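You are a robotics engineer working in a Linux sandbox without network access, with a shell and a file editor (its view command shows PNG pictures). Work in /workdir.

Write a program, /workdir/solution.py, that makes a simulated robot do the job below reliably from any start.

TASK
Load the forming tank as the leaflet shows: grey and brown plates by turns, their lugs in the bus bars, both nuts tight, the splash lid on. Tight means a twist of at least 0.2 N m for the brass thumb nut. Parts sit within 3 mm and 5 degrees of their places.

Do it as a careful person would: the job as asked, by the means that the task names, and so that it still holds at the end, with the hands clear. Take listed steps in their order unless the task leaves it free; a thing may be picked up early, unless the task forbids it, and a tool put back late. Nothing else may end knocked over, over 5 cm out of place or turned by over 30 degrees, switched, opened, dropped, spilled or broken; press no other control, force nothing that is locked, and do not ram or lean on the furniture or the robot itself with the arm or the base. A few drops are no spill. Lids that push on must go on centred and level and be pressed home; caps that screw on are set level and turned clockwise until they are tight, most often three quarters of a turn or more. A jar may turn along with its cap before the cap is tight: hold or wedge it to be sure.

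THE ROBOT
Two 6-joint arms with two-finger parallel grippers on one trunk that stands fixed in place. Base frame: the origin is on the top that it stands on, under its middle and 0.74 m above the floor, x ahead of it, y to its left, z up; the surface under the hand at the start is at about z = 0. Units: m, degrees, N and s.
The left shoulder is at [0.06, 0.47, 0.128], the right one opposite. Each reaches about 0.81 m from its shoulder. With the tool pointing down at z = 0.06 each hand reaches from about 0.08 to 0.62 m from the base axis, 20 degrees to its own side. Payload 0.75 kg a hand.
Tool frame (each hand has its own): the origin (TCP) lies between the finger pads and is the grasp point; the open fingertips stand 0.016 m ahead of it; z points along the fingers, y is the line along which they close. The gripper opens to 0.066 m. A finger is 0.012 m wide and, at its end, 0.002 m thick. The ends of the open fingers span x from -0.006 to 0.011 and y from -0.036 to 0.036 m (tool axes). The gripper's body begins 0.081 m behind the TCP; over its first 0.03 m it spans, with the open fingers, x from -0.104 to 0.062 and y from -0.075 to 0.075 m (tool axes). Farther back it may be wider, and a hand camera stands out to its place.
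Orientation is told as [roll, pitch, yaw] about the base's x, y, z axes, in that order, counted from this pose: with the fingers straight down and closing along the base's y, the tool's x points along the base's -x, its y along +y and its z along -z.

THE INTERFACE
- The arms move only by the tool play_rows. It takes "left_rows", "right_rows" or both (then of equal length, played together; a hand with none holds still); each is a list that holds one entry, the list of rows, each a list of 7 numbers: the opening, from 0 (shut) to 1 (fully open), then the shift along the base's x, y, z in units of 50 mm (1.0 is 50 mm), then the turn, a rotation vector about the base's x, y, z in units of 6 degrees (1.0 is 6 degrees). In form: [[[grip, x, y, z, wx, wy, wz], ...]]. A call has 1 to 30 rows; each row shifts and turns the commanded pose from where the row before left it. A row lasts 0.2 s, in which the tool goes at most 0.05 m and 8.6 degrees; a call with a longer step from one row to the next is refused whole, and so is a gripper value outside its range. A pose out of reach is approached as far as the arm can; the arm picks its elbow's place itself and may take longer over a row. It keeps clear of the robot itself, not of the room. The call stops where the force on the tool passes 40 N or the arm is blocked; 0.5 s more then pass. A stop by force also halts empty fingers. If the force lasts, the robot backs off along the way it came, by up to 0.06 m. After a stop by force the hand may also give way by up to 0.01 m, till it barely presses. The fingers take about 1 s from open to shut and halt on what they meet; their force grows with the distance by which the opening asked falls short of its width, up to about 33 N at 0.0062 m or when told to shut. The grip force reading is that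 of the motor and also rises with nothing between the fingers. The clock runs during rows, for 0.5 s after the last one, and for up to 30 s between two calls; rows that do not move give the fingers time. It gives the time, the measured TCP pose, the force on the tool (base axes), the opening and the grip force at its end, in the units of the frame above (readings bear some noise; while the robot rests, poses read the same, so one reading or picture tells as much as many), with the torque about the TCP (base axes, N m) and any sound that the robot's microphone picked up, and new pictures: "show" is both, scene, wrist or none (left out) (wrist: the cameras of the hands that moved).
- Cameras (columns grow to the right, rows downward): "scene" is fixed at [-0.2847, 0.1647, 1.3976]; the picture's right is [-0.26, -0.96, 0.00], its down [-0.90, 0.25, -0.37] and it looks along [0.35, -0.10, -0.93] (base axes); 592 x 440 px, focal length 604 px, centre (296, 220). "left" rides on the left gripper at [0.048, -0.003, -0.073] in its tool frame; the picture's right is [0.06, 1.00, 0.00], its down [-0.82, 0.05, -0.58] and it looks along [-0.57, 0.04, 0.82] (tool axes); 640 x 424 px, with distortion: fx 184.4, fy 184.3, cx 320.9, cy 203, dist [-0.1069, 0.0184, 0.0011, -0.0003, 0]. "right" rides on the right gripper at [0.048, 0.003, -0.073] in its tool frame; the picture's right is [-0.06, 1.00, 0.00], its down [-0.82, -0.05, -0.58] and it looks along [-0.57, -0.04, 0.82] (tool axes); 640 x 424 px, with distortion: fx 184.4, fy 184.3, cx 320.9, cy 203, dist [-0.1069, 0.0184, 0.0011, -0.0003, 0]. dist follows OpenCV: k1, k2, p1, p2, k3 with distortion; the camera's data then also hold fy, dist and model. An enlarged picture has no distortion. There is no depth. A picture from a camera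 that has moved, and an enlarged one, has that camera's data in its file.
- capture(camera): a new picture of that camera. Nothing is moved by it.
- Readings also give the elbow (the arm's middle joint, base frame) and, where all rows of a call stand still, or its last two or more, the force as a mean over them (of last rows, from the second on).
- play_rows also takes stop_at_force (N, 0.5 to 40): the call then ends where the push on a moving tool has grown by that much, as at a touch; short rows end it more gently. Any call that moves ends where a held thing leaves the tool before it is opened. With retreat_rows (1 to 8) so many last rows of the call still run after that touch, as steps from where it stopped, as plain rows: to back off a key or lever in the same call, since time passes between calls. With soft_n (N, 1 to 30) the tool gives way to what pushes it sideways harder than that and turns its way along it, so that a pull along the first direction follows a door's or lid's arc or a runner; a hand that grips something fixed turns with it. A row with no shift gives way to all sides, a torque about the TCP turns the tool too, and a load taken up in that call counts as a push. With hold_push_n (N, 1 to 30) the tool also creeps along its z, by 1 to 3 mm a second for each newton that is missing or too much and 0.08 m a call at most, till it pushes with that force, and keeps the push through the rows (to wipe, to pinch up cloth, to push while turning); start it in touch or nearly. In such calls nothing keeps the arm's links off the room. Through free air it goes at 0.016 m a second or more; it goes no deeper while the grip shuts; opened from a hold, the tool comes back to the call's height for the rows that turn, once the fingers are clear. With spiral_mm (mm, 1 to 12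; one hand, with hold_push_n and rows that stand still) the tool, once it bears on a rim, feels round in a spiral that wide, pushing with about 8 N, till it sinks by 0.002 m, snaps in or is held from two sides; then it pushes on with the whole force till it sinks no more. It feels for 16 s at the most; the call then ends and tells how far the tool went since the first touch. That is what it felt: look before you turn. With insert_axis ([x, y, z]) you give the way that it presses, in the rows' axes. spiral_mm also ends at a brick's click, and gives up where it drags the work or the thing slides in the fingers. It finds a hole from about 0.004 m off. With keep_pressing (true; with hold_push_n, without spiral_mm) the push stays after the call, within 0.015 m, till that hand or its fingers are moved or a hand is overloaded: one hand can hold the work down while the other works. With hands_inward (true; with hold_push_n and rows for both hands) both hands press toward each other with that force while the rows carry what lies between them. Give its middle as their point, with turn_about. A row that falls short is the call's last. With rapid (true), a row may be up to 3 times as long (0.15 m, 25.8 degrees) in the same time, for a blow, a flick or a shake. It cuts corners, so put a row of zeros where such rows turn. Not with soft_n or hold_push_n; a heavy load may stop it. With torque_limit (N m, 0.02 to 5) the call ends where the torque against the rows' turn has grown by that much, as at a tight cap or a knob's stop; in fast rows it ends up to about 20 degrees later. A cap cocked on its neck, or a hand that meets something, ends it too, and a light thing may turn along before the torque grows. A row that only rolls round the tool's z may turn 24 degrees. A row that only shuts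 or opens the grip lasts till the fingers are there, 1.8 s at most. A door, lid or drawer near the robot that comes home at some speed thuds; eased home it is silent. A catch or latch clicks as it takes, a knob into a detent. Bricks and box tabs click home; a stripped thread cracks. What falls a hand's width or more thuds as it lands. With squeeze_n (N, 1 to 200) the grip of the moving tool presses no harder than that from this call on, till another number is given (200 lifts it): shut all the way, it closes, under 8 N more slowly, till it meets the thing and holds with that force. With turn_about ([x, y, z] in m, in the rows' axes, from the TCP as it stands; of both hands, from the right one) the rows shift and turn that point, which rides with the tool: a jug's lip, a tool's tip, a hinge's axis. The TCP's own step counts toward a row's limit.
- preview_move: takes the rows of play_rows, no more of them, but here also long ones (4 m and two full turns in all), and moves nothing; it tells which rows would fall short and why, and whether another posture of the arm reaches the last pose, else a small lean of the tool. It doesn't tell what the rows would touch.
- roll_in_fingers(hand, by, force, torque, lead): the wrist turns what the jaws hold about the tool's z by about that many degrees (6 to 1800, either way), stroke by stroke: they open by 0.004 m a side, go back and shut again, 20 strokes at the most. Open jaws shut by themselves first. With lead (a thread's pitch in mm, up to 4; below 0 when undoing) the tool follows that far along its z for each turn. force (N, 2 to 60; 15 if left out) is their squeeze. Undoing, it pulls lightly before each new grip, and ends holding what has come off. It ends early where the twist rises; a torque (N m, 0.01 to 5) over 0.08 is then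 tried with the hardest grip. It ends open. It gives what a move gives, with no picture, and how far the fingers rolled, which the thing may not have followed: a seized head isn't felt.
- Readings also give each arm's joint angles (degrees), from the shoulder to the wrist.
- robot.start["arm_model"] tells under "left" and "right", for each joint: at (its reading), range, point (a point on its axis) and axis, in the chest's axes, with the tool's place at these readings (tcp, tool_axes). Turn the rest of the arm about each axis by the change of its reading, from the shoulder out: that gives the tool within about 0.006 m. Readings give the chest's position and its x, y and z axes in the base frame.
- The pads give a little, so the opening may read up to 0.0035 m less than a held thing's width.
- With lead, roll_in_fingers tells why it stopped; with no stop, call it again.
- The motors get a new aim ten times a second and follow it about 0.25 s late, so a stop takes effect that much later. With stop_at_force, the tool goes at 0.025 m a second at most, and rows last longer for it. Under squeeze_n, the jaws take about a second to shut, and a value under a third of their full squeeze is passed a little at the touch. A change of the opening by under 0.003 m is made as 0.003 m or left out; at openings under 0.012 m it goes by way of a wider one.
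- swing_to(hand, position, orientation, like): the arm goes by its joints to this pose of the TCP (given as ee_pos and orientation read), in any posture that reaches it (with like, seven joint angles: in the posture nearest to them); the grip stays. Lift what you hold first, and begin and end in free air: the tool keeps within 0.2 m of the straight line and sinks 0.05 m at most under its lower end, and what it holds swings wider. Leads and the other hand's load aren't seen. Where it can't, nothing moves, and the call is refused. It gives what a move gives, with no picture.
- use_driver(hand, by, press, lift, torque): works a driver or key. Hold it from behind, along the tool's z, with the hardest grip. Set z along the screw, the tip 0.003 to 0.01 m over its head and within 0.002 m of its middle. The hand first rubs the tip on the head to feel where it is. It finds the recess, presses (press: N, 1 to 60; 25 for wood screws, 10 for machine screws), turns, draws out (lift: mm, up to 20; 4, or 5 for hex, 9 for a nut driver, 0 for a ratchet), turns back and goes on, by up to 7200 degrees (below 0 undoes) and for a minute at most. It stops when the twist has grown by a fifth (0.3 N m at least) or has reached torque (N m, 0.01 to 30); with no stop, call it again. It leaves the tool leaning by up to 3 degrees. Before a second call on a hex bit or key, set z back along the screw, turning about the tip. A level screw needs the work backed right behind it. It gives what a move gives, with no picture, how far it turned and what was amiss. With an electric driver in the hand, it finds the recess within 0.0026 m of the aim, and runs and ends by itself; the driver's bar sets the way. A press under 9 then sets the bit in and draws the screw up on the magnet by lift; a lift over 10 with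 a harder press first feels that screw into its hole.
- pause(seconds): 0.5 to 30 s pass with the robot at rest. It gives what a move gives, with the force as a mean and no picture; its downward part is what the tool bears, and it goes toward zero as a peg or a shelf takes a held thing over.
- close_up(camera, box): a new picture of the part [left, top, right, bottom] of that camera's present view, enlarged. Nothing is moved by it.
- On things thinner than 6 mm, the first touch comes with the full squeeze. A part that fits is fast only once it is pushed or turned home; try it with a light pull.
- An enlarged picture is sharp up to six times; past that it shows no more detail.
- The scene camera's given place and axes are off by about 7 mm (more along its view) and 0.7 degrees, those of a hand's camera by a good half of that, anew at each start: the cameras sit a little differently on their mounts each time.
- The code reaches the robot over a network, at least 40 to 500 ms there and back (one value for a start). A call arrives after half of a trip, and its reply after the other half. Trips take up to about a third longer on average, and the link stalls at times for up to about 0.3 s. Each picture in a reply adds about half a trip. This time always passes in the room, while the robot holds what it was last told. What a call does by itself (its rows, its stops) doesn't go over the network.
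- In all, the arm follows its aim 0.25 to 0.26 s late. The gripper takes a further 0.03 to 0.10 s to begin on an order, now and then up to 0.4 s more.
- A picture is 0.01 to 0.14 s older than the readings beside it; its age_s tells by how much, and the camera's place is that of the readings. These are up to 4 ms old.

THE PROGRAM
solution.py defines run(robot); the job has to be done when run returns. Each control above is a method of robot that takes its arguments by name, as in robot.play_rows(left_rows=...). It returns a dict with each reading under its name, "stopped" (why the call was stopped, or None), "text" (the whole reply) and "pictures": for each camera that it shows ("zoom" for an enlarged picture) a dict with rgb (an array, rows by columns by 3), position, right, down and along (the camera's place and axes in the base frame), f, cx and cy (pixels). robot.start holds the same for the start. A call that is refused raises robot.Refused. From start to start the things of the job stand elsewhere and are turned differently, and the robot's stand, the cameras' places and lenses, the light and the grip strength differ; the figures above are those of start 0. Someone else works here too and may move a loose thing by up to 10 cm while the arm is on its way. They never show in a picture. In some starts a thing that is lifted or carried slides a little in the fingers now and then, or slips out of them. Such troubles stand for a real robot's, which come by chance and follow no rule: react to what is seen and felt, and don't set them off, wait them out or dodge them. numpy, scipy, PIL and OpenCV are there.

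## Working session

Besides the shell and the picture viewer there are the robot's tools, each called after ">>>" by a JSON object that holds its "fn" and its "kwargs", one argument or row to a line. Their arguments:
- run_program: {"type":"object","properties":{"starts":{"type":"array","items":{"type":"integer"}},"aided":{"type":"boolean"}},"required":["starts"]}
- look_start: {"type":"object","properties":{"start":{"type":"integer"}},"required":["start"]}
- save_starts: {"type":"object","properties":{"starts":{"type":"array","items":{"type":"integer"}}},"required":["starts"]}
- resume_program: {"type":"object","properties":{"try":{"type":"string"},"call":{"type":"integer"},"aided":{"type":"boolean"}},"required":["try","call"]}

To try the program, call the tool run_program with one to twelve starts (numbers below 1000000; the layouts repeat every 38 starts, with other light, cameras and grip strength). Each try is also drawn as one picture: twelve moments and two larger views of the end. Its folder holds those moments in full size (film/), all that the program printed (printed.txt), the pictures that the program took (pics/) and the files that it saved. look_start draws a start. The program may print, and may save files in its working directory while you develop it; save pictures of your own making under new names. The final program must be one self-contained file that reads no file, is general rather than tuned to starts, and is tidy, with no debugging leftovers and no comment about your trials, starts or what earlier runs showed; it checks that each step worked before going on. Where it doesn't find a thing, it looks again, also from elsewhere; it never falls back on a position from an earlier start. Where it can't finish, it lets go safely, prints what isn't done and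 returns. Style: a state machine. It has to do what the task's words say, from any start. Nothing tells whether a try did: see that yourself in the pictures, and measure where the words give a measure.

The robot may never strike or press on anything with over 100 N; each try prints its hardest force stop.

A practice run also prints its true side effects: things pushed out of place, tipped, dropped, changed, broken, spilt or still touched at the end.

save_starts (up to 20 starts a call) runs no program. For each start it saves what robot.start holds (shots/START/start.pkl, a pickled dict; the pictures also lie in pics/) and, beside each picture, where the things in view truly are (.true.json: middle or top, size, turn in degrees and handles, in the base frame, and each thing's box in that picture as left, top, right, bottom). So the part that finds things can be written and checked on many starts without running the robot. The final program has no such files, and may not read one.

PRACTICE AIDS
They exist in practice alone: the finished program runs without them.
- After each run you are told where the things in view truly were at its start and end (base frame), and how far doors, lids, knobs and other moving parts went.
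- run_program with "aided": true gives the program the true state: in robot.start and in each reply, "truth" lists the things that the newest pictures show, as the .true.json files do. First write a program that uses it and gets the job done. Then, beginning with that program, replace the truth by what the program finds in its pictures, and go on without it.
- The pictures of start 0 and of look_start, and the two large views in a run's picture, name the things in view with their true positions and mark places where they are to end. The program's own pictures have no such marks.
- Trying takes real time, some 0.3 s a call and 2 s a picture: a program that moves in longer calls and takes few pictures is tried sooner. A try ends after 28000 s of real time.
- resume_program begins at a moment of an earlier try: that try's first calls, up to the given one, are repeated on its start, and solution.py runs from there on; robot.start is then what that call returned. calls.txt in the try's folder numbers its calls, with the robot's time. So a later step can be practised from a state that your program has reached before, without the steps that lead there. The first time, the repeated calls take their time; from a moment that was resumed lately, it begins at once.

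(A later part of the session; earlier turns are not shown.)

```bash
cd /workdir && ls && cat build.sh && wc -l p1.py p2.py p3.py dev.py && cat p1.py
```

```text
__pycache__
arm.pkl
ba1.py
base.py
build.sh
c1.py
c2.py
c3.py
calib.py
col.py
dev.py
f1.py
f2.py
f3.py
f4.py
k1.py
k2.py
k3.py
kin.py
lg.py
main.py
ml.py
models.py
mont.py
mounts.pkl
old
p1.py
p2.py
p3.py
pics
runs
shots
solution.py
start0
survey.py
v
vis.py
#!/bin/bash
cd /workdir; cat p1.py p2.py p3.py > main.py; cp main.py solution.py
if [ "$1" != final ]; then
 echo -e "\nimport sys; sys.path.insert(0,'/workdir'); import dev\nBODY=None" >> solution.py
 [ -n "$1" ] && cat "$1" >> solution.py
 echo "run=dev.wrap(globals(),BODY)" >> solution.py
fi
python3 -c "import ast;ast.parse(open('solution.py').read())"
  327 p1.py
  327 p2.py
  221 p3.py
   62 dev.py
  937 total
"""Load the forming tank: plates, bus bars, thumb nuts and splash lid.

The arms are soft and their readings are some degrees off, so all fine work goes by sight. Edge models
of the parts are fitted to the hand cameras' pictures: the tank tells where a hand truly is, and the idle
hand watches from the side while a part is lined up. Poses are 4x4 matrices in the tank's frame (origin on
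the table under its middle, x from the red to the blue side), in m; the parts' drawings are in mm.
"""
import cv2
import numpy as np
from scipy.spatial import ConvexHull
from scipy.spatial.transform import Rotation

MM = 0.001


# ---------------------------------------------------------------- poses

def pose(p=(0, 0, 0), R=None):
    T = np.eye(4)
    T[:3, 3] = p
    if R is not None:
        T[:3, :3] = R
    return T


def turn(yaw=0.0, pitch=0.0, roll=0.0):
    return Rotation.from_euler('ZYX', [yaw, pitch, roll], degrees=True).as_matrix()


def angles(R):
    return Rotation.from_matrix(R).as_euler('ZYX', degrees=True)


def rotvec(R):
    return Rotation.from_matrix(R).as_rotvec(degrees=True)


def inv(T):
    return pose(-T[:3, :3].T @ T[:3, 3], T[:3, :3].T)


def apply(T, P):
    return np.asarray(P, float) @ T[:3, :3].T + T[:3, 3]


def twist(x):
    """The pose for a shift (m) and a rotation vector (degrees)."""
    return pose(x[:3], Rotation.from_rotvec(x[3:], degrees=True).as_matrix())


def gap(A, B):
    """Shift and rotation vector that take pose B to pose A."""
    return np.r_[A[:3, 3] - B[:3, 3], rotvec(A[:3, :3] @ B[:3, :3].T)]


def shifted(T, x=0.0, y=0.0, z=0.0):
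    return pose((x, y, z)) @ T


def at_height(T, z):
    return shifted(T, z=z - T[2, 3])


def wrap(angle, period=360.0):
    return (angle + period / 2) % period - period / 2


# ---------------------------------------------------------------- edge models

def box(x0, x1, y0, y1, z0, z1):
    return np.array([[x, y, z] for x in (x0, x1) for y in (y0, y1) for z in (z0, z1)], float)


def post(x, y, rings, sides=12):
    a = np.arange(sides) * 2 * np.pi / sides
    return np.vstack([np.c_[x + r * np.cos(a), y + r * np.sin(a), np.full(sides, z)] for r, z in rings])


def ring(x, y, z, radius):
    corners = post(x, y, [(radius, z)], 16)
    return list(zip(corners, np.roll(corners, 1, 0)))


class Shape:
    """Convex solids and marks on them, with points sampled along all edges.

    A row of `edges` holds a point, the edge's direction and the normals of the two faces that meet there.
    """

    def __init__(self, solids=(), marks=(), spacing=3.0):
        self.hulls, rows = [], []

        def sample(a, b, n1, n2):
            length = np.linalg.norm(b - a)
            n = max(1, round(length / (spacing * max(1, np.sqrt(length / 25)))))
            rows.extend([(a + (b - a) * t) * MM, (b - a) / length, n1, n2] for t in (np.arange(n) + .5) / n)

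        for corners in solids:
            hull = ConvexHull(corners)
            normals = hull.equations[:, :3]
            self.hulls.append(np.unique(hull.equations.round(5), axis=0) * [1, 1, 1, MM])
            for i, k in np.argwhere(hull.neighbors > np.arange(len(normals))[:, None]):
                j = hull.neighbors[i, k]
                if spacing and normals[i] @ normals[j] < 0.9995:
                    sample(*corners[np.delete(hull.simplices[i], k)], normals[i], normals[j])
        for (a, b), normal in marks:
            sample(np.array(a, float), np.array(b, float), normal, normal)
        self.edges = np.array(rows, float).reshape(-1, 4, 3)

    def at(self, T):
        moved = Shape()
        moved.edges = self.edges @ T[:3, :3].T
        moved.edges[:, 0] += T[:3, 3]
        moved.hulls = [planes @ inv(T) for planes in self.hulls]
        return moved

    def __add__(self, other):
        both = Shape()
        both.edges = np.concatenate([self.edges, other.edges])
        both.hulls = self.hulls + other.hulls
        return both

    def grown(self, margin):
        bigger = Shape()
        bigger.hulls = [planes - (0, 0, 0, margin) for planes in self.hulls]
        return bigger

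    def distance(self, other):
        """Roughly how far the other shape's edges stay from these solids; below zero where they cut in."""
        points = other.edges[:, 0]
        return min((points @ planes[:, :3].T + planes[:, 3]).max(1).min() for planes in self.hulls)

    def hides(self, eye, points):
        """Which of the points lie in or behind one of the solids."""
        if not self.hulls or not len(points):
            return np.zeros(len(points), bool)
        planes = np.vstack(self.hulls).astype(np.float32)
        first = np.cumsum([0] + [len(h) for h in self.hulls[:-1]])
        near = planes[:, :3] @ eye.astype(np.float32) + planes[:, 3]
        far = points.astype(np.float32) @ planes[:, :3].T + planes[:, 3]
        t = near / np.where(near == far, 1e-9, near - far)
        enter = np.maximum.reduceat(np.where(near > 0, np.where(far > 0, 2, t), 0), first, axis=1)
        leave = np.minimum.reduceat(np.where((near <= 0) & (far > 0), t, 1), first, axis=1)
        return (enter < leave).any(1)


# ---------------------------------------------------------------- pictures and fitting

class View:
    """A picture, the camera's pose, and what stands in front of the things looked for."""

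    def __init__(self, picture):
        self.rgb = picture['rgb']
        self.f, self.centre = picture['f'], np.array([picture['cx'], picture['cy']])
        self.dist = picture.get('dist')
        self.size = np.array(self.rgb.shape[1::-1])
        axes = np.array([picture['right'], picture['down'], picture['along']]).T
        self.given = pose(picture['position'], Rotation.from_matrix(axes).as_matrix())
        self.T = self.given
        self.screen = Shape()
        self._gradients = self._edge_maps = None

    def project(self, points):
        C = apply(inv(self.T), points)
        xy = C[..., :2] / np.maximum(C[..., 2:], 1e-4)
        if self.dist is not None:
            k1, k2, p1, p2, k3 = self.dist
            x, y = xy[..., 0], xy[..., 1]
            r2 = x * x + y * y
            gain = 1 + r2 * (k1 + r2 * (k2 + r2 * k3))
            xy = np.stack([x * gain + 2 * p1 * x * y + p2 * (r2 + 2 * x * x),
                           y * gain + p1 * (r2 + 2 * y * y) + 2 * p2 * x * y], -1)
        return self.centre + self.f * xy

    def shows(self, points, margin=4):
        C = apply(inv(self.T), points)
        uv = self.project(points)
        ahead = (C[..., 2] > 0.015) & (np.hypot(C[..., 0], C[..., 1]) < 2.2 * C[..., 2])
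        return ahead & (uv > margin).all(-1) & (uv < self.size - 1 - margin).all(-1)

    def gradients(self):
        if self._gradients is None:
            smooth = cv2.GaussianBlur(np.log(self.rgb.astype(np.float32) + 40), (0, 0), 0.9)
            self._gradients = [cv2.Sobel(smooth, -1, *d, ksize=3, scale=1 / 8) for d in ((1, 0), (0, 1))]
        return self._gradients

    def edge_maps(self):
        """For each of eight directions, how near a pixel is to an edge that runs that way."""
        if self._edge_maps is None:
            maps = []
            for a in np.arange(8, dtype=np.float32) * np.float32(np.pi / 8):
                e = edge_strength(*self.gradients(), np.cos(a), np.sin(a))
                e = cv2.GaussianBlur(cv2.dilate(e / (e + FAINT_EDGE), np.ones((3, 3))), (0, 0), 1.5)
                maps.append(e - 0.7 * cv2.blur(e, (25, 25)))
            self._edge_maps = np.array(maps)
        return self._edge_maps

    def outline(self, shape, T):
        """The edge points that show when the shape has pose T: their places on it, and their directions."""
        P, D, n1, n2 = shape.edges.transpose(1, 0, 2)
        eye = apply(inv(T), self.T[:3, 3])
        sight = (eye - P) / np.linalg.norm(eye - P, axis=1)[:, None]
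        front1, front2, bend = (sight * n1).sum(1) >= 0, (sight * n2).sum(1) >= 0, (n1 * n2).sum(1)
        drawn = (front1 ^ front2) | (front1 & ((bend < 0.8) | (bend > 0.9999)))
        i = np.flatnonzero(drawn & (np.abs((sight * D).sum(1)) < 0.992) & self.shows(apply(T, P)))
        outside = P[i] + 0.15 * MM * (n1[i] + n2[i])
        i = i[~shape.hides(eye, outside) & ~self.screen.hides(self.T[:3, 3], apply(T, outside))]
        return P[i], D[i]

    def trace(self, T, P, D):
        """Pixels and edge normals of an outline."""
        uv = self.project(apply(T, P))
        along = self.project(apply(T, P + MM * D)) - uv
        along /= np.linalg.norm(along, axis=1)[:, None] + 1e-12
        return uv, along[:, ::-1] * [-1, 1]

    def edges_near(self, uv, normal, reach):
        """Offsets (pixels along each normal) and weights of the four best edges near each point."""
        steps = np.arange(-reach, reach + .01, .5)
        line = uv[:, None] + steps[:, None] * normal[:, None]
        along = (normal[:, ::-1] * [1, -1])[:, None]
        gx, gy = [sum(cv2.remap(g, (line + d * along).astype(np.float32), None, cv2.INTER_LINEAR)
                      for d in (-2, 0, 2)) / 3 for g in self.gradients()]
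        e = np.sqrt(edge_strength(gx, gy, normal[:, 0, None, None], normal[:, 1, None, None]))
        before, here, after = e[:, :-2], e[:, 1:-1], e[:, 2:]
        peak = (here > before) & (here >= after)
        offset = steps[1:-1] + .25 * (before - after) / np.where(peak, before - 2 * here + after, -1)
        weight = peak * here ** 2 / (here ** 2 + FAINT_EDGE)
        best = np.argsort(-weight * np.exp(-.5 * (offset / reach) ** 2), axis=1)[:, :4]
        return np.take_along_axis(offset, best, 1), np.take_along_axis(weight, best, 1)


FAINT_EDGE = 0.015 ** 2


def edge_strength(gx, gy, nx, ny):
    across, along = gx * nx + gy * ny, gy * nx - gx * ny
    return np.maximum((across * across - 3 * along * along).sum(-1), 0)


class Fit:
    """The pose A * twist(x) * B at which a shape's edges best match the views.

    sigma (three in mm, three in degrees) tells how far x may be from zero. `score` is the share of the
    outline that was found, `scores` the same for each view, and `spread` the uncertainty that is left.
    """

    def __init__(self, views, shape, A, sigma, B=np.eye(4), search=1500):
        self.A, self.B = A, B
        self.sigma = np.array(sigma, float) * [MM, MM, MM, 1, 1, 1]
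        self.x, self.score, self.spread = np.zeros(6), 0.0, np.array(sigma, float)
        self.scores = [0.0] * len(views)
        if self.look(views, shape):
            starts = [self.x] + (self.search(search) if search else [])
            self.x = max((self.refine(x, (4, 2, 1)) for x in starts),
                         key=lambda r: r[1].mean() - .002 * ((r[0] / self.sigma) ** 2).sum())[0]
            if self.look(views, shape):
                self.x, found, cov = self.refine(self.x, (1.5, .8))
                self.score = found.mean()
                self.spread = np.sqrt(np.diag(cov)) * sigma
                parts = np.split(found, np.cumsum([len(P) for _, P, _ in self.outlines])[:-1])
                by_view = {view: part.mean() for (view, _, _), part in zip(self.outlines, parts)}
                self.scores = [by_view.get(view, 0.0) for view in views]
        self.T = self.pose(self.x)

    def pose(self, x):
        return self.A @ twist(x) @ self.B

    def look(self, views, shape):
        outlines = [(view, *view.outline(shape, self.pose(self.x))) for view in views]
        self.outlines = [o for o in outlines if len(o[1]) >= 8]
        return bool(self.outlines)

    def search(self, count):
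        """A few distinct, promising values of x, found by breeding random ones."""
        rng = np.random.default_rng(0)
        samples = []
        for view, P, D in self.outlines:
            some = rng.permutation(len(P))[:200]
            normal = view.trace(self.pose(self.x), P[some], D[some])[1]
            direction = np.round(np.arctan2(normal[:, 1], normal[:, 0]) * 8 / np.pi).astype(int) % 8
            samples.append((view, apply(self.B, P[some]), direction))

        def pixels(X, view, P):
            R = self.A[:3, :3] @ Rotation.from_rotvec(X[:, 3:], degrees=True).as_matrix()
            return view.project(P @ R.transpose(0, 2, 1) + apply(self.A, X[:, None, :3]))

        def best(X, n):
            merit = -.002 * len(samples) * ((X / self.sigma) ** 2).sum(1)
            for view, P, direction in samples:
                uv = pixels(X, view, P).round()
                inside = uv.clip(0, view.size - 1).astype(int)
                hits = view.edge_maps()[direction, inside[..., 1], inside[..., 0]]
                merit += (hits * (inside == uv).all(-1)).mean(1)
            return X[np.argsort(-merit)[:n]]

        X = rng.normal(size=(count, 6)) * self.sigma
        for spread in (.45, .3, .2, .12, .07):
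            X = best(X, count // 25)
            X = np.vstack([X, np.repeat(X, 12, 0) + rng.normal(size=(12 * len(X), 6)) * self.sigma * spread])
        X = best(X, count // 10)
        places = np.concatenate([pixels(X, view, P[:30]) for view, P, _ in samples], 1)
        kept = []
        for k in range(len(X)):
            if all(np.abs(places[k] - places[j]).mean() > 2 for j in kept):
                kept.append(k)
        return list(X[kept[:4]])

    def refine(self, x, widths):
        """Draw the outline onto nearby edges, letting each point choose among them ever more narrowly."""
        for width in widths:
            traces = [(view, P, *view.trace(self.pose(x), P, D)) for view, P, D in self.outlines]
            near = [view.edges_near(uv, normal, max(3, 2.5 * width)) for view, _, uv, normal in traces]
            offset, weight = map(np.vstack, zip(*near))
            J = np.array([np.concatenate([((view.project(apply(self.pose(x + d), P)) - uv) * normal).sum(1)
                                          for view, P, uv, normal in traces])
                          for d in np.diag(self.sigma * 1e-3)]).T / 1e-3
            step = np.zeros(6)
            for _ in range(6):
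                miss = offset - (J @ step)[:, None]
                belief = weight * np.exp(-.5 * (miss / width) ** 2)
                trust = 1 / (belief.sum(1) + .25) / (2 * max(width, 1)) ** 2
                H = (J.T * (trust * belief.sum(1))) @ J + np.eye(6)
                step += np.linalg.solve(H, J.T @ (trust * (belief * miss).sum(1)) - x / self.sigma - step)
            x = x + step * self.sigma
        found = (weight * np.exp(-.5 * (offset - (J @ step)[:, None]) ** 2)).max(1)
        return x, found, np.linalg.inv(H)
```

```bash
cd /workdir && cat p2.py
```

```text
# ---------------------------------------------------------------- the parts, the tank and the hand

SLOT_PITCH, RACK_PITCH = 16 * MM, 34 * MM
TANK_FLOOR, TANK_RIM, LUG_TOP, STUD_TOP, PEDESTAL_TOP = 10 * MM, 92 * MM, 114 * MM, 130 * MM, 102 * MM
RACK_FLOOR, RACK_RIM = 6 * MM, 34 * MM
PLATE_HEIGHT = 80 * MM
POST_X, POST_Y = 27 * MM, 91 * MM
RACKS = {'grey': (pose((-5 * MM, 260 * MM, 0)), 5), 'brown': (pose((-5 * MM, -250 * MM, 0)), 4)}


def tank_shape():
    solids = [box(-56.2, 56.2, -120, 120, 0, 6)]
    for s in (-1, 1):
        solids += [box(s * 39.8, s * 45, -76, 76, 6, 91), box(-45, 45, s * 76, s * 103.8, 6, 91),
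                   box(-18, 18, s * 82.5, s * 104, 91, 99.2)]
        for y in range(-72, 73, 16):
            solids.append(np.vstack([box(s * 32, s * 39.8, y - 6.15, y + 6.15, 6, 87.1),
                                     box(s * 32, s * 39.8, y - 3.25, y + 3.25, 6, 92)]))
        for t in (-1, 1):
            solids.append(box(s * 27 - 8.9, s * 27 + 8.9, t * 78, t * 104, 91, 102))
            solids.append(post(s * 27, t * 91, [(4, 102), (4, 129), (3, 130)] if s == t
                               else [(4, 102), (4, 115), (2, 120)]))
    return Shape(solids)


def rack_shape(slots):
    half = (slots - 1) * 17
    solids = [box(-45, 45, -half - 26, half + 26, 0, 3.6)]
    solids += [box(s * 38.8, s * 42.5, -half - 14, half + 14, 3.6, 34) for s in (-1, 1)]
    ys = [-half - 14, *(y + d for y in range(-half, half + 1, 34) for d in (-3, 3)), half + 14]
    return Shape(solids + [box(-38.8, 38.8, a, b, 3.6, 33.5) for a, b in zip(ys[::2], ys[1::2])])


def finger_edges(width):
    """The straight edges of both fingers that a hand's own camera sees, in the tool's frame."""
    lines = [((-.5, 0, 16), (7.5, 0, 16)), ((-2.2, .15, 14), (-23.5, 6.2, -45)), ((8.9, 2.5, 14), (13.6, 13.2, -10))]
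    marks = [((np.array(line) + (0, width / MM / 2, 0)) * (1, s, 1), (1, 0, 0)) for line in lines for s in (-1, 1)]
    return Shape(marks=marks, spacing=1.2)


def hand_shape(width):
    """Fingers and body, in the tool's frame."""
    finger = [np.vstack([box(-1.5, 8.5, 0, 2, 16, 16), box(-23.5, 20.5, 6, 29, -45, -45)]),
              np.vstack([box(-23, 25, 5, 29, -41, -41), box(-25, 35, 6, 30, -85, -49)])]
    return Shape([(part + (0, width / MM / 2, 0)) * (1, s, 1) for part in finger for s in (-1, 1)]
                 + [box(-104, 25, -75, 75, -130, -72)], spacing=None)


TANK = tank_shape()
FIXTURES = sum((rack_shape(slots).at(T) for T, slots in RACKS.values()), TANK)
LUG = Shape([box(21.3, 32.7, -1.5, 1.5, 80, 104)], spacing=1.5)
PLATE_BODY = Shape([box(-38, 38, -1.5, 1.5, 0, 80)], spacing=1.5)
PLATE = PLATE_BODY + LUG
BAR = Shape([box(-103, 103, -8, 8, 8, 16), box(-103, -80, -8, 8, 0, 8), box(80, 103, -8, 8, 0, 8)],
            [(line, (0, 0, 1)) for x in (-91, 91) for line in ring(x, 0, 16, 5)], spacing=2)
NUT = Shape([post(0, 0, [(13, 0), (13, 15)])], [(line, (0, 0, 1)) for line in ring(0, 0, 15, 4.3)], spacing=1.2)
LID = Shape([box(-81, 81, -16.5, 16.5, 0, 3), box(-23, 23, -6, 6, 3, 40)], spacing=2)


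# ---------------------------------------------------------------- colours

TINTS = {'blue': (115, 22, .2), 'red': (-8, 14, .6), 'green': (-126, 20, .36), 'brass': (-67, 12, .5)}


def tint(rgb):
    """Red and blue against green, as logarithms: much the same in light and shade."""
    log = np.log(cv2.GaussianBlur(rgb.astype(np.float32), (0, 0), .8) + 8)
    return log[..., [0, 2]] - log[..., 1:2]


def table_tint(rgb):
    t = tint(rgb)
    blueness = t[..., 1] - t[..., 0]
    return np.median(t[(blueness > .08) & (blueness < .6) & (t[..., 1] > .02) & (rgb[..., 1] > 70)], 0)


class Plan:
    """What a view shows of a level plane, seen from straight above."""
    CELL = 2 * MM

    def __init__(self, view, table, z, reach=.5):
        steps = np.arange(-reach, reach, self.CELL)
        x, y = np.meshgrid(view.T[0, 3] + steps, view.T[1, 3] + steps)
        self.points = np.stack([x, y, np.full_like(x, z)], -1)
        self.uv = view.project(self.points).astype(np.float32)
        self.seen = view.shows(self.points, 1) & (self.sample(view.rgb).max(-1) > 45)
        self.tint = self.sample(tint(view.rgb)) - table

    def sample(self, image):
        return cv2.remap(image, self.uv, None, cv2.INTER_LINEAR)

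    def mask(self, colour):
        hue, tolerance, least = TINTS[colour]
        red, blue = self.tint[..., 0], self.tint[..., 1]
        near = np.abs(wrap(np.degrees(np.arctan2(blue, red)) - hue)) < tolerance
        return (near & (np.hypot(red, blue) > least) & self.seen).astype(np.uint8)

    def tank(self):
        """How well the four coloured pedestals show, and the tank's pose that they tell."""
        shares = {side: cv2.blur(self.mask(colour).astype(np.float32), (8, 11))
                  for side, colour in ((1, 'blue'), (-1, 'red'))}
        found = []
        for yaw in range(-30, 31, 2):
            total = 0
            for side, share in shares.items():
                for y, weight in ((-POST_Y, 1), (0, -2), (POST_Y, 1)):
                    dx, dy, _ = np.round(turn(yaw) @ (side * POST_X, y, 0) / self.CELL).astype(int)
                    total = total + weight * np.roll(share, (-dy, -dx), (0, 1))
            i = np.unravel_index(total.argmax(), total.shape)
            found.append((total[i] / 4, pose(self.points[i] * (1, 1, 0), turn(yaw))))
        return max(found, key=lambda f: f[0])

    def blobs(self, colour):
        """(pose, length, width, share of bare table round it) for each patch of a colour."""
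        mask = cv2.morphologyEx(self.mask(colour), cv2.MORPH_CLOSE, np.ones((3, 3)))
        bare = np.linalg.norm(self.tint, axis=-1) < .1
        found = []
        for contour in cv2.findContours(mask, cv2.RETR_EXTERNAL, cv2.CHAIN_APPROX_SIMPLE)[0]:
            if cv2.contourArea(contour) < 25:
                continue
            centre, (a, b), yaw = cv2.minAreaRect(contour)
            around = np.zeros_like(mask)
            cv2.drawContours(around, [contour], 0, 1, 16)
            cv2.drawContours(around, [contour], 0, 0, 6)
            around = (around > 0) & (mask == 0) & self.seen
            T = pose((*(self.points[0, 0, :2] + np.array(centre) * self.CELL), 0), turn(yaw + 90 * (b > a)))
            found.append((T, max(a, b) * self.CELL, min(a, b) * self.CELL, bare[around].sum() / max(around.sum(), 1)))
        return found


# ---------------------------------------------------------------- the arms

DOWN = np.diag([-1.0, 1.0, -1.0])
UPPER_ARM, FOREARM, WRIST_TO_TCP = np.array([.0595, 0, .3]), .3, .2
FULL_OPENING = 66 * MM
FINGERTIP = np.array([3.5, 0, 16]) * MM


def hand_pose(p, yaw=0.0, pitch=0.0, roll=0.0):
    return pose(p, turn(yaw, pitch, roll) @ DOWN)


def forward(side, q):
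    """The tool's pose in the base frame for six joint angles; side is 1 for the left arm, -1 for the right."""
    R = turn(-side * q[0], q[1])
    p = (.06, side * .47, .128) + R @ UPPER_ARM
    R = R @ turn(0, q[2])
    p = p + FOREARM * R[:, 2]
    R = R @ turn(-side * q[3], q[4]) @ turn(-side * q[5])
    return pose(p + WRIST_TO_TCP * R[:, 2], R)


def backward(side, T):
    w = T[:3, 3] - WRIST_TO_TCP * T[:3, 2] - (.06, side * .47, .128)
    upper, crook = np.linalg.norm(UPPER_ARM), np.arctan2(UPPER_ARM[0], UPPER_ARM[2])
    bend = np.arccos(np.clip((w @ w - upper ** 2 - FOREARM ** 2) / (2 * upper * FOREARM), -1, 1))
    lean = np.arctan2(np.hypot(*w[:2]), w[2]) - np.arctan2(FOREARM * np.sin(bend), upper + FOREARM * np.cos(bend))
    waist, shoulder, elbow = np.degrees([np.arctan2(w[1], w[0]), lean - crook, bend + crook])
    M = turn(waist, shoulder + elbow).T @ T[:3, :3]
    wrist = np.degrees([np.arctan2(M[1, 2], M[0, 2]), np.arccos(np.clip(M[2, 2], -1, 1)), np.arctan2(M[2, 1], -M[2, 0])])
    return np.array([-side * waist, shoulder, elbow, -side * wrist[0], wrist[1], -side * wrist[2]])


class Calibration:
    """A running estimate of the tank's place (x, y, yaw) and of each joint's reading error."""
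    UNIT = np.array([MM] * 3 + [1] * 3)

    def __init__(self):
        self.x = np.zeros(15)
        self.P = np.diag([500.0, 500, 10] + [2.5] * 12) ** 2

    def station(self, x=None):
        x = self.x if x is None else x
        return pose((x[0] * MM, x[1] * MM, 0), turn(x[2]))

    def errors(self, side, x=None):
        return (self.x if x is None else x)[3:9] if side > 0 else (self.x if x is None else x)[9:]

    def tool(self, side, q, x=None):
        return inv(self.station(x)) @ forward(side, q + self.errors(side, x))

    def slopes(self, side, q):
        T = self.tool(side, q)
        return np.array([gap(self.tool(side, q, self.x + d), T) / self.UNIT for d in np.eye(15) * .01]).T / .01

    def doubt(self, side, q):
        H = self.slopes(side, q)
        return np.sqrt(np.diag(H @ self.P @ H.T))

    def learn(self, side, q, tool, spread):
        before = self.x
        for _ in range(2):
            H = self.slopes(side, q)
            noise = np.diag(spread ** 2 + np.array([1.2] * 3 + [.35] * 3) ** 2)
            K = self.P @ H.T @ np.linalg.inv(H @ self.P @ H.T + noise)
            self.x = before + K @ (gap(tool, self.tool(side, q)) / self.UNIT + H @ (self.x - before))
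        self.P = self.P - K @ H @ self.P + np.diag([0] * 3 + [.02] * 12) ** 2


class Arm:
    """One arm, moved by the true pose of its tool.

    Friction lets each joint trail its aim, so the aim is kept ahead of the wanted angle in the joint's way
    of travel (`lead`, from -1 to 1), on top of the steady sag (`bias`).
    """
    LOWEST, HIGHEST = (-170, -100, 33, -170, 5, -168), (170, 67, 165, 170, 122, 168)

    def __init__(self, robot, name, calibration):
        self.robot, self.name, self.calibration = robot, name, calibration
        self.side = 1 if name == 'left' else -1
        self.read(robot.start)
        self.opening = self.width
        self.fix, self.bias = np.zeros(6), np.zeros(6)
        self.forget_aim()
        self.wide = View(robot.start['pictures'][name])
        self.mount = inv(forward(self.side, self.q)) @ self.wide.given
        self.table = None

    def read(self, reply):
        self.q = np.delete(reply[self.name + '_joint angles'], 2)
        self.width = reply[self.name + '_grip_width']
        self.force = np.array(reply[self.name + '_wrist_force'])

    def forget_aim(self):
        self.lead = np.zeros(6)
        self.aim = forward(self.side, self.q + self.bias + self.sag(self.q))

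    @property
    def tool(self):
        T = self.calibration.tool(self.side, self.q)
        return pose(T[:3, 3] + self.fix[:3], twist(self.fix)[:3, :3] @ T[:3, :3])

    def found_at(self, tool, spread):
        self.calibration.learn(self.side, self.q, tool, spread)
        self.fix = gap(tool, self.calibration.tool(self.side, self.q))

    def joints(self, T):
        T = pose(T[:3, 3] - self.fix[:3], twist(self.fix)[:3, :3].T @ T[:3, :3])
        return backward(self.side, self.calibration.station() @ T) - self.calibration.errors(self.side)

    def reaches(self, *poses):
        q = np.array([self.joints(T) for T in poses])
        return bool(((q > self.LOWEST) & (q < self.HIGHEST)).all())

    @staticmethod
    def stretch(q):
        return (np.sin(np.radians(q[1] + 11)) + np.sin(np.radians(q[1] + q[2]))) * FOREARM

    def friction(self, q):
        return np.array([.05, .15 + self.stretch(q), .35, .2, .2, .1])

    def sag(self, q):
        return np.array([0, -1.6 * self.stretch(q), 0, 0, 0, 0])

    def way(self, poses, step):
        """Joint angles row by row along straight lines through the poses, resting a row at each."""
        def spell(T):
            q, (yaw, pitch, roll) = self.joints(T), angles(T[:3, :3] @ DOWN)
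            unwound = self.side * (q[5] - q[0])
            return np.r_[T[:3, 3], unwound + wrap(yaw - unwound), pitch, roll]

        corners, rows = [spell(T) for T in (self.tool, *poses)], []
        for a, b in zip(corners, corners[1:]):
            n = int(np.ceil(max(np.linalg.norm((b - a)[:3]) / step, np.linalg.norm((b - a)[3:]) / 7.5, 1)))
            rows += [self.joints(hand_pose(c[:3], *c[3:])) for c in np.linspace(a, b, n + 1)[1:]]
            rows.append(rows[-1])
        return rows

    def play(self, rows, **options):
        for first in range(0, len(rows), 30):
            reply = self.robot.play_rows(**{self.name + '_rows': [rows[first:first + 30]]}, **options)
            self.read(reply)
            if reply['stopped']:
                self.forget_aim()
                break
        return reply

    def row(self, step=np.zeros(6)):
        return [min(self.opening / FULL_OPENING, 1.0), *map(float, np.r_[step[:3] / .05, step[3:] / 6])]

    def go(self, *poses, step=.04, touching=False, **options):
        """Move through the poses; False if the move was stopped."""
        rows, last = [], self.q
        for q in self.way(poses, step):
            self.lead = np.clip(self.lead + (q - last) / .1, -1, 1)
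            aim = forward(self.side, q + self.bias + self.sag(q) + self.lead * self.friction(q))
            change = gap(aim, self.aim)
            n = int(max(np.linalg.norm(change[:3]) / .049, np.linalg.norm(change[3:]) / 8.5)) + 1
            rows += [self.row(change / n)] * n
            self.aim, last = aim, q
        if self.play(rows, **options)['stopped']:
            return False
        if not touching:
            self.bias = backward(self.side, self.aim) - self.q - self.sag(self.q) - self.lead * self.friction(self.q)
        return True

    def settle(self, T, within=(1.5, 1.5, 3), point=(0, 0, 0), tilt=1.0, tries=4):
        """Nudge the tool until a point on it is within so many mm of where pose T puts it."""
        for attempt in range(tries + 1):
            miss = apply(self.tool, point) - apply(T, point)
            if (abs(miss) < np.array(within) * MM).all() and abs(gap(self.tool, T)[3:]).max() < tilt:
                return True
            if attempt < tries:
                self.go(T, step=.01)
        return False

    def grip(self, opening, **options):
        self.opening = opening
        self.play([self.row()] * 2, **options)

    def view(self, points=None):
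        """A new picture from the hand's camera: all of it, or enlarged to the part that holds the points."""
        self.wide.T = self.tool @ self.mount
        if points is None:
            view = View(self.robot.capture(camera=self.name)['pictures'][self.name])
        else:
            C = apply(inv(self.wide.T), points)
            C[:, 2] = np.maximum(C[:, 2], np.hypot(C[:, 0], C[:, 1]) / 2)
            uv = self.wide.project(apply(self.wide.T, C)).clip(0, self.wide.size)
            half = self.wide.size * np.clip((np.ptp(uv, axis=0) / self.wide.size).max() / 2, .09, .5)
            middle = ((uv.min(0) + uv.max(0)) / 2).clip(half, self.wide.size - half)
            frame = [int(v) for v in (*(middle - half), *(middle + half))]
            view = View(self.robot.close_up(camera=self.name, box=frame)['pictures']['zoom'])
        view.T = self.wide.T
        return view
```

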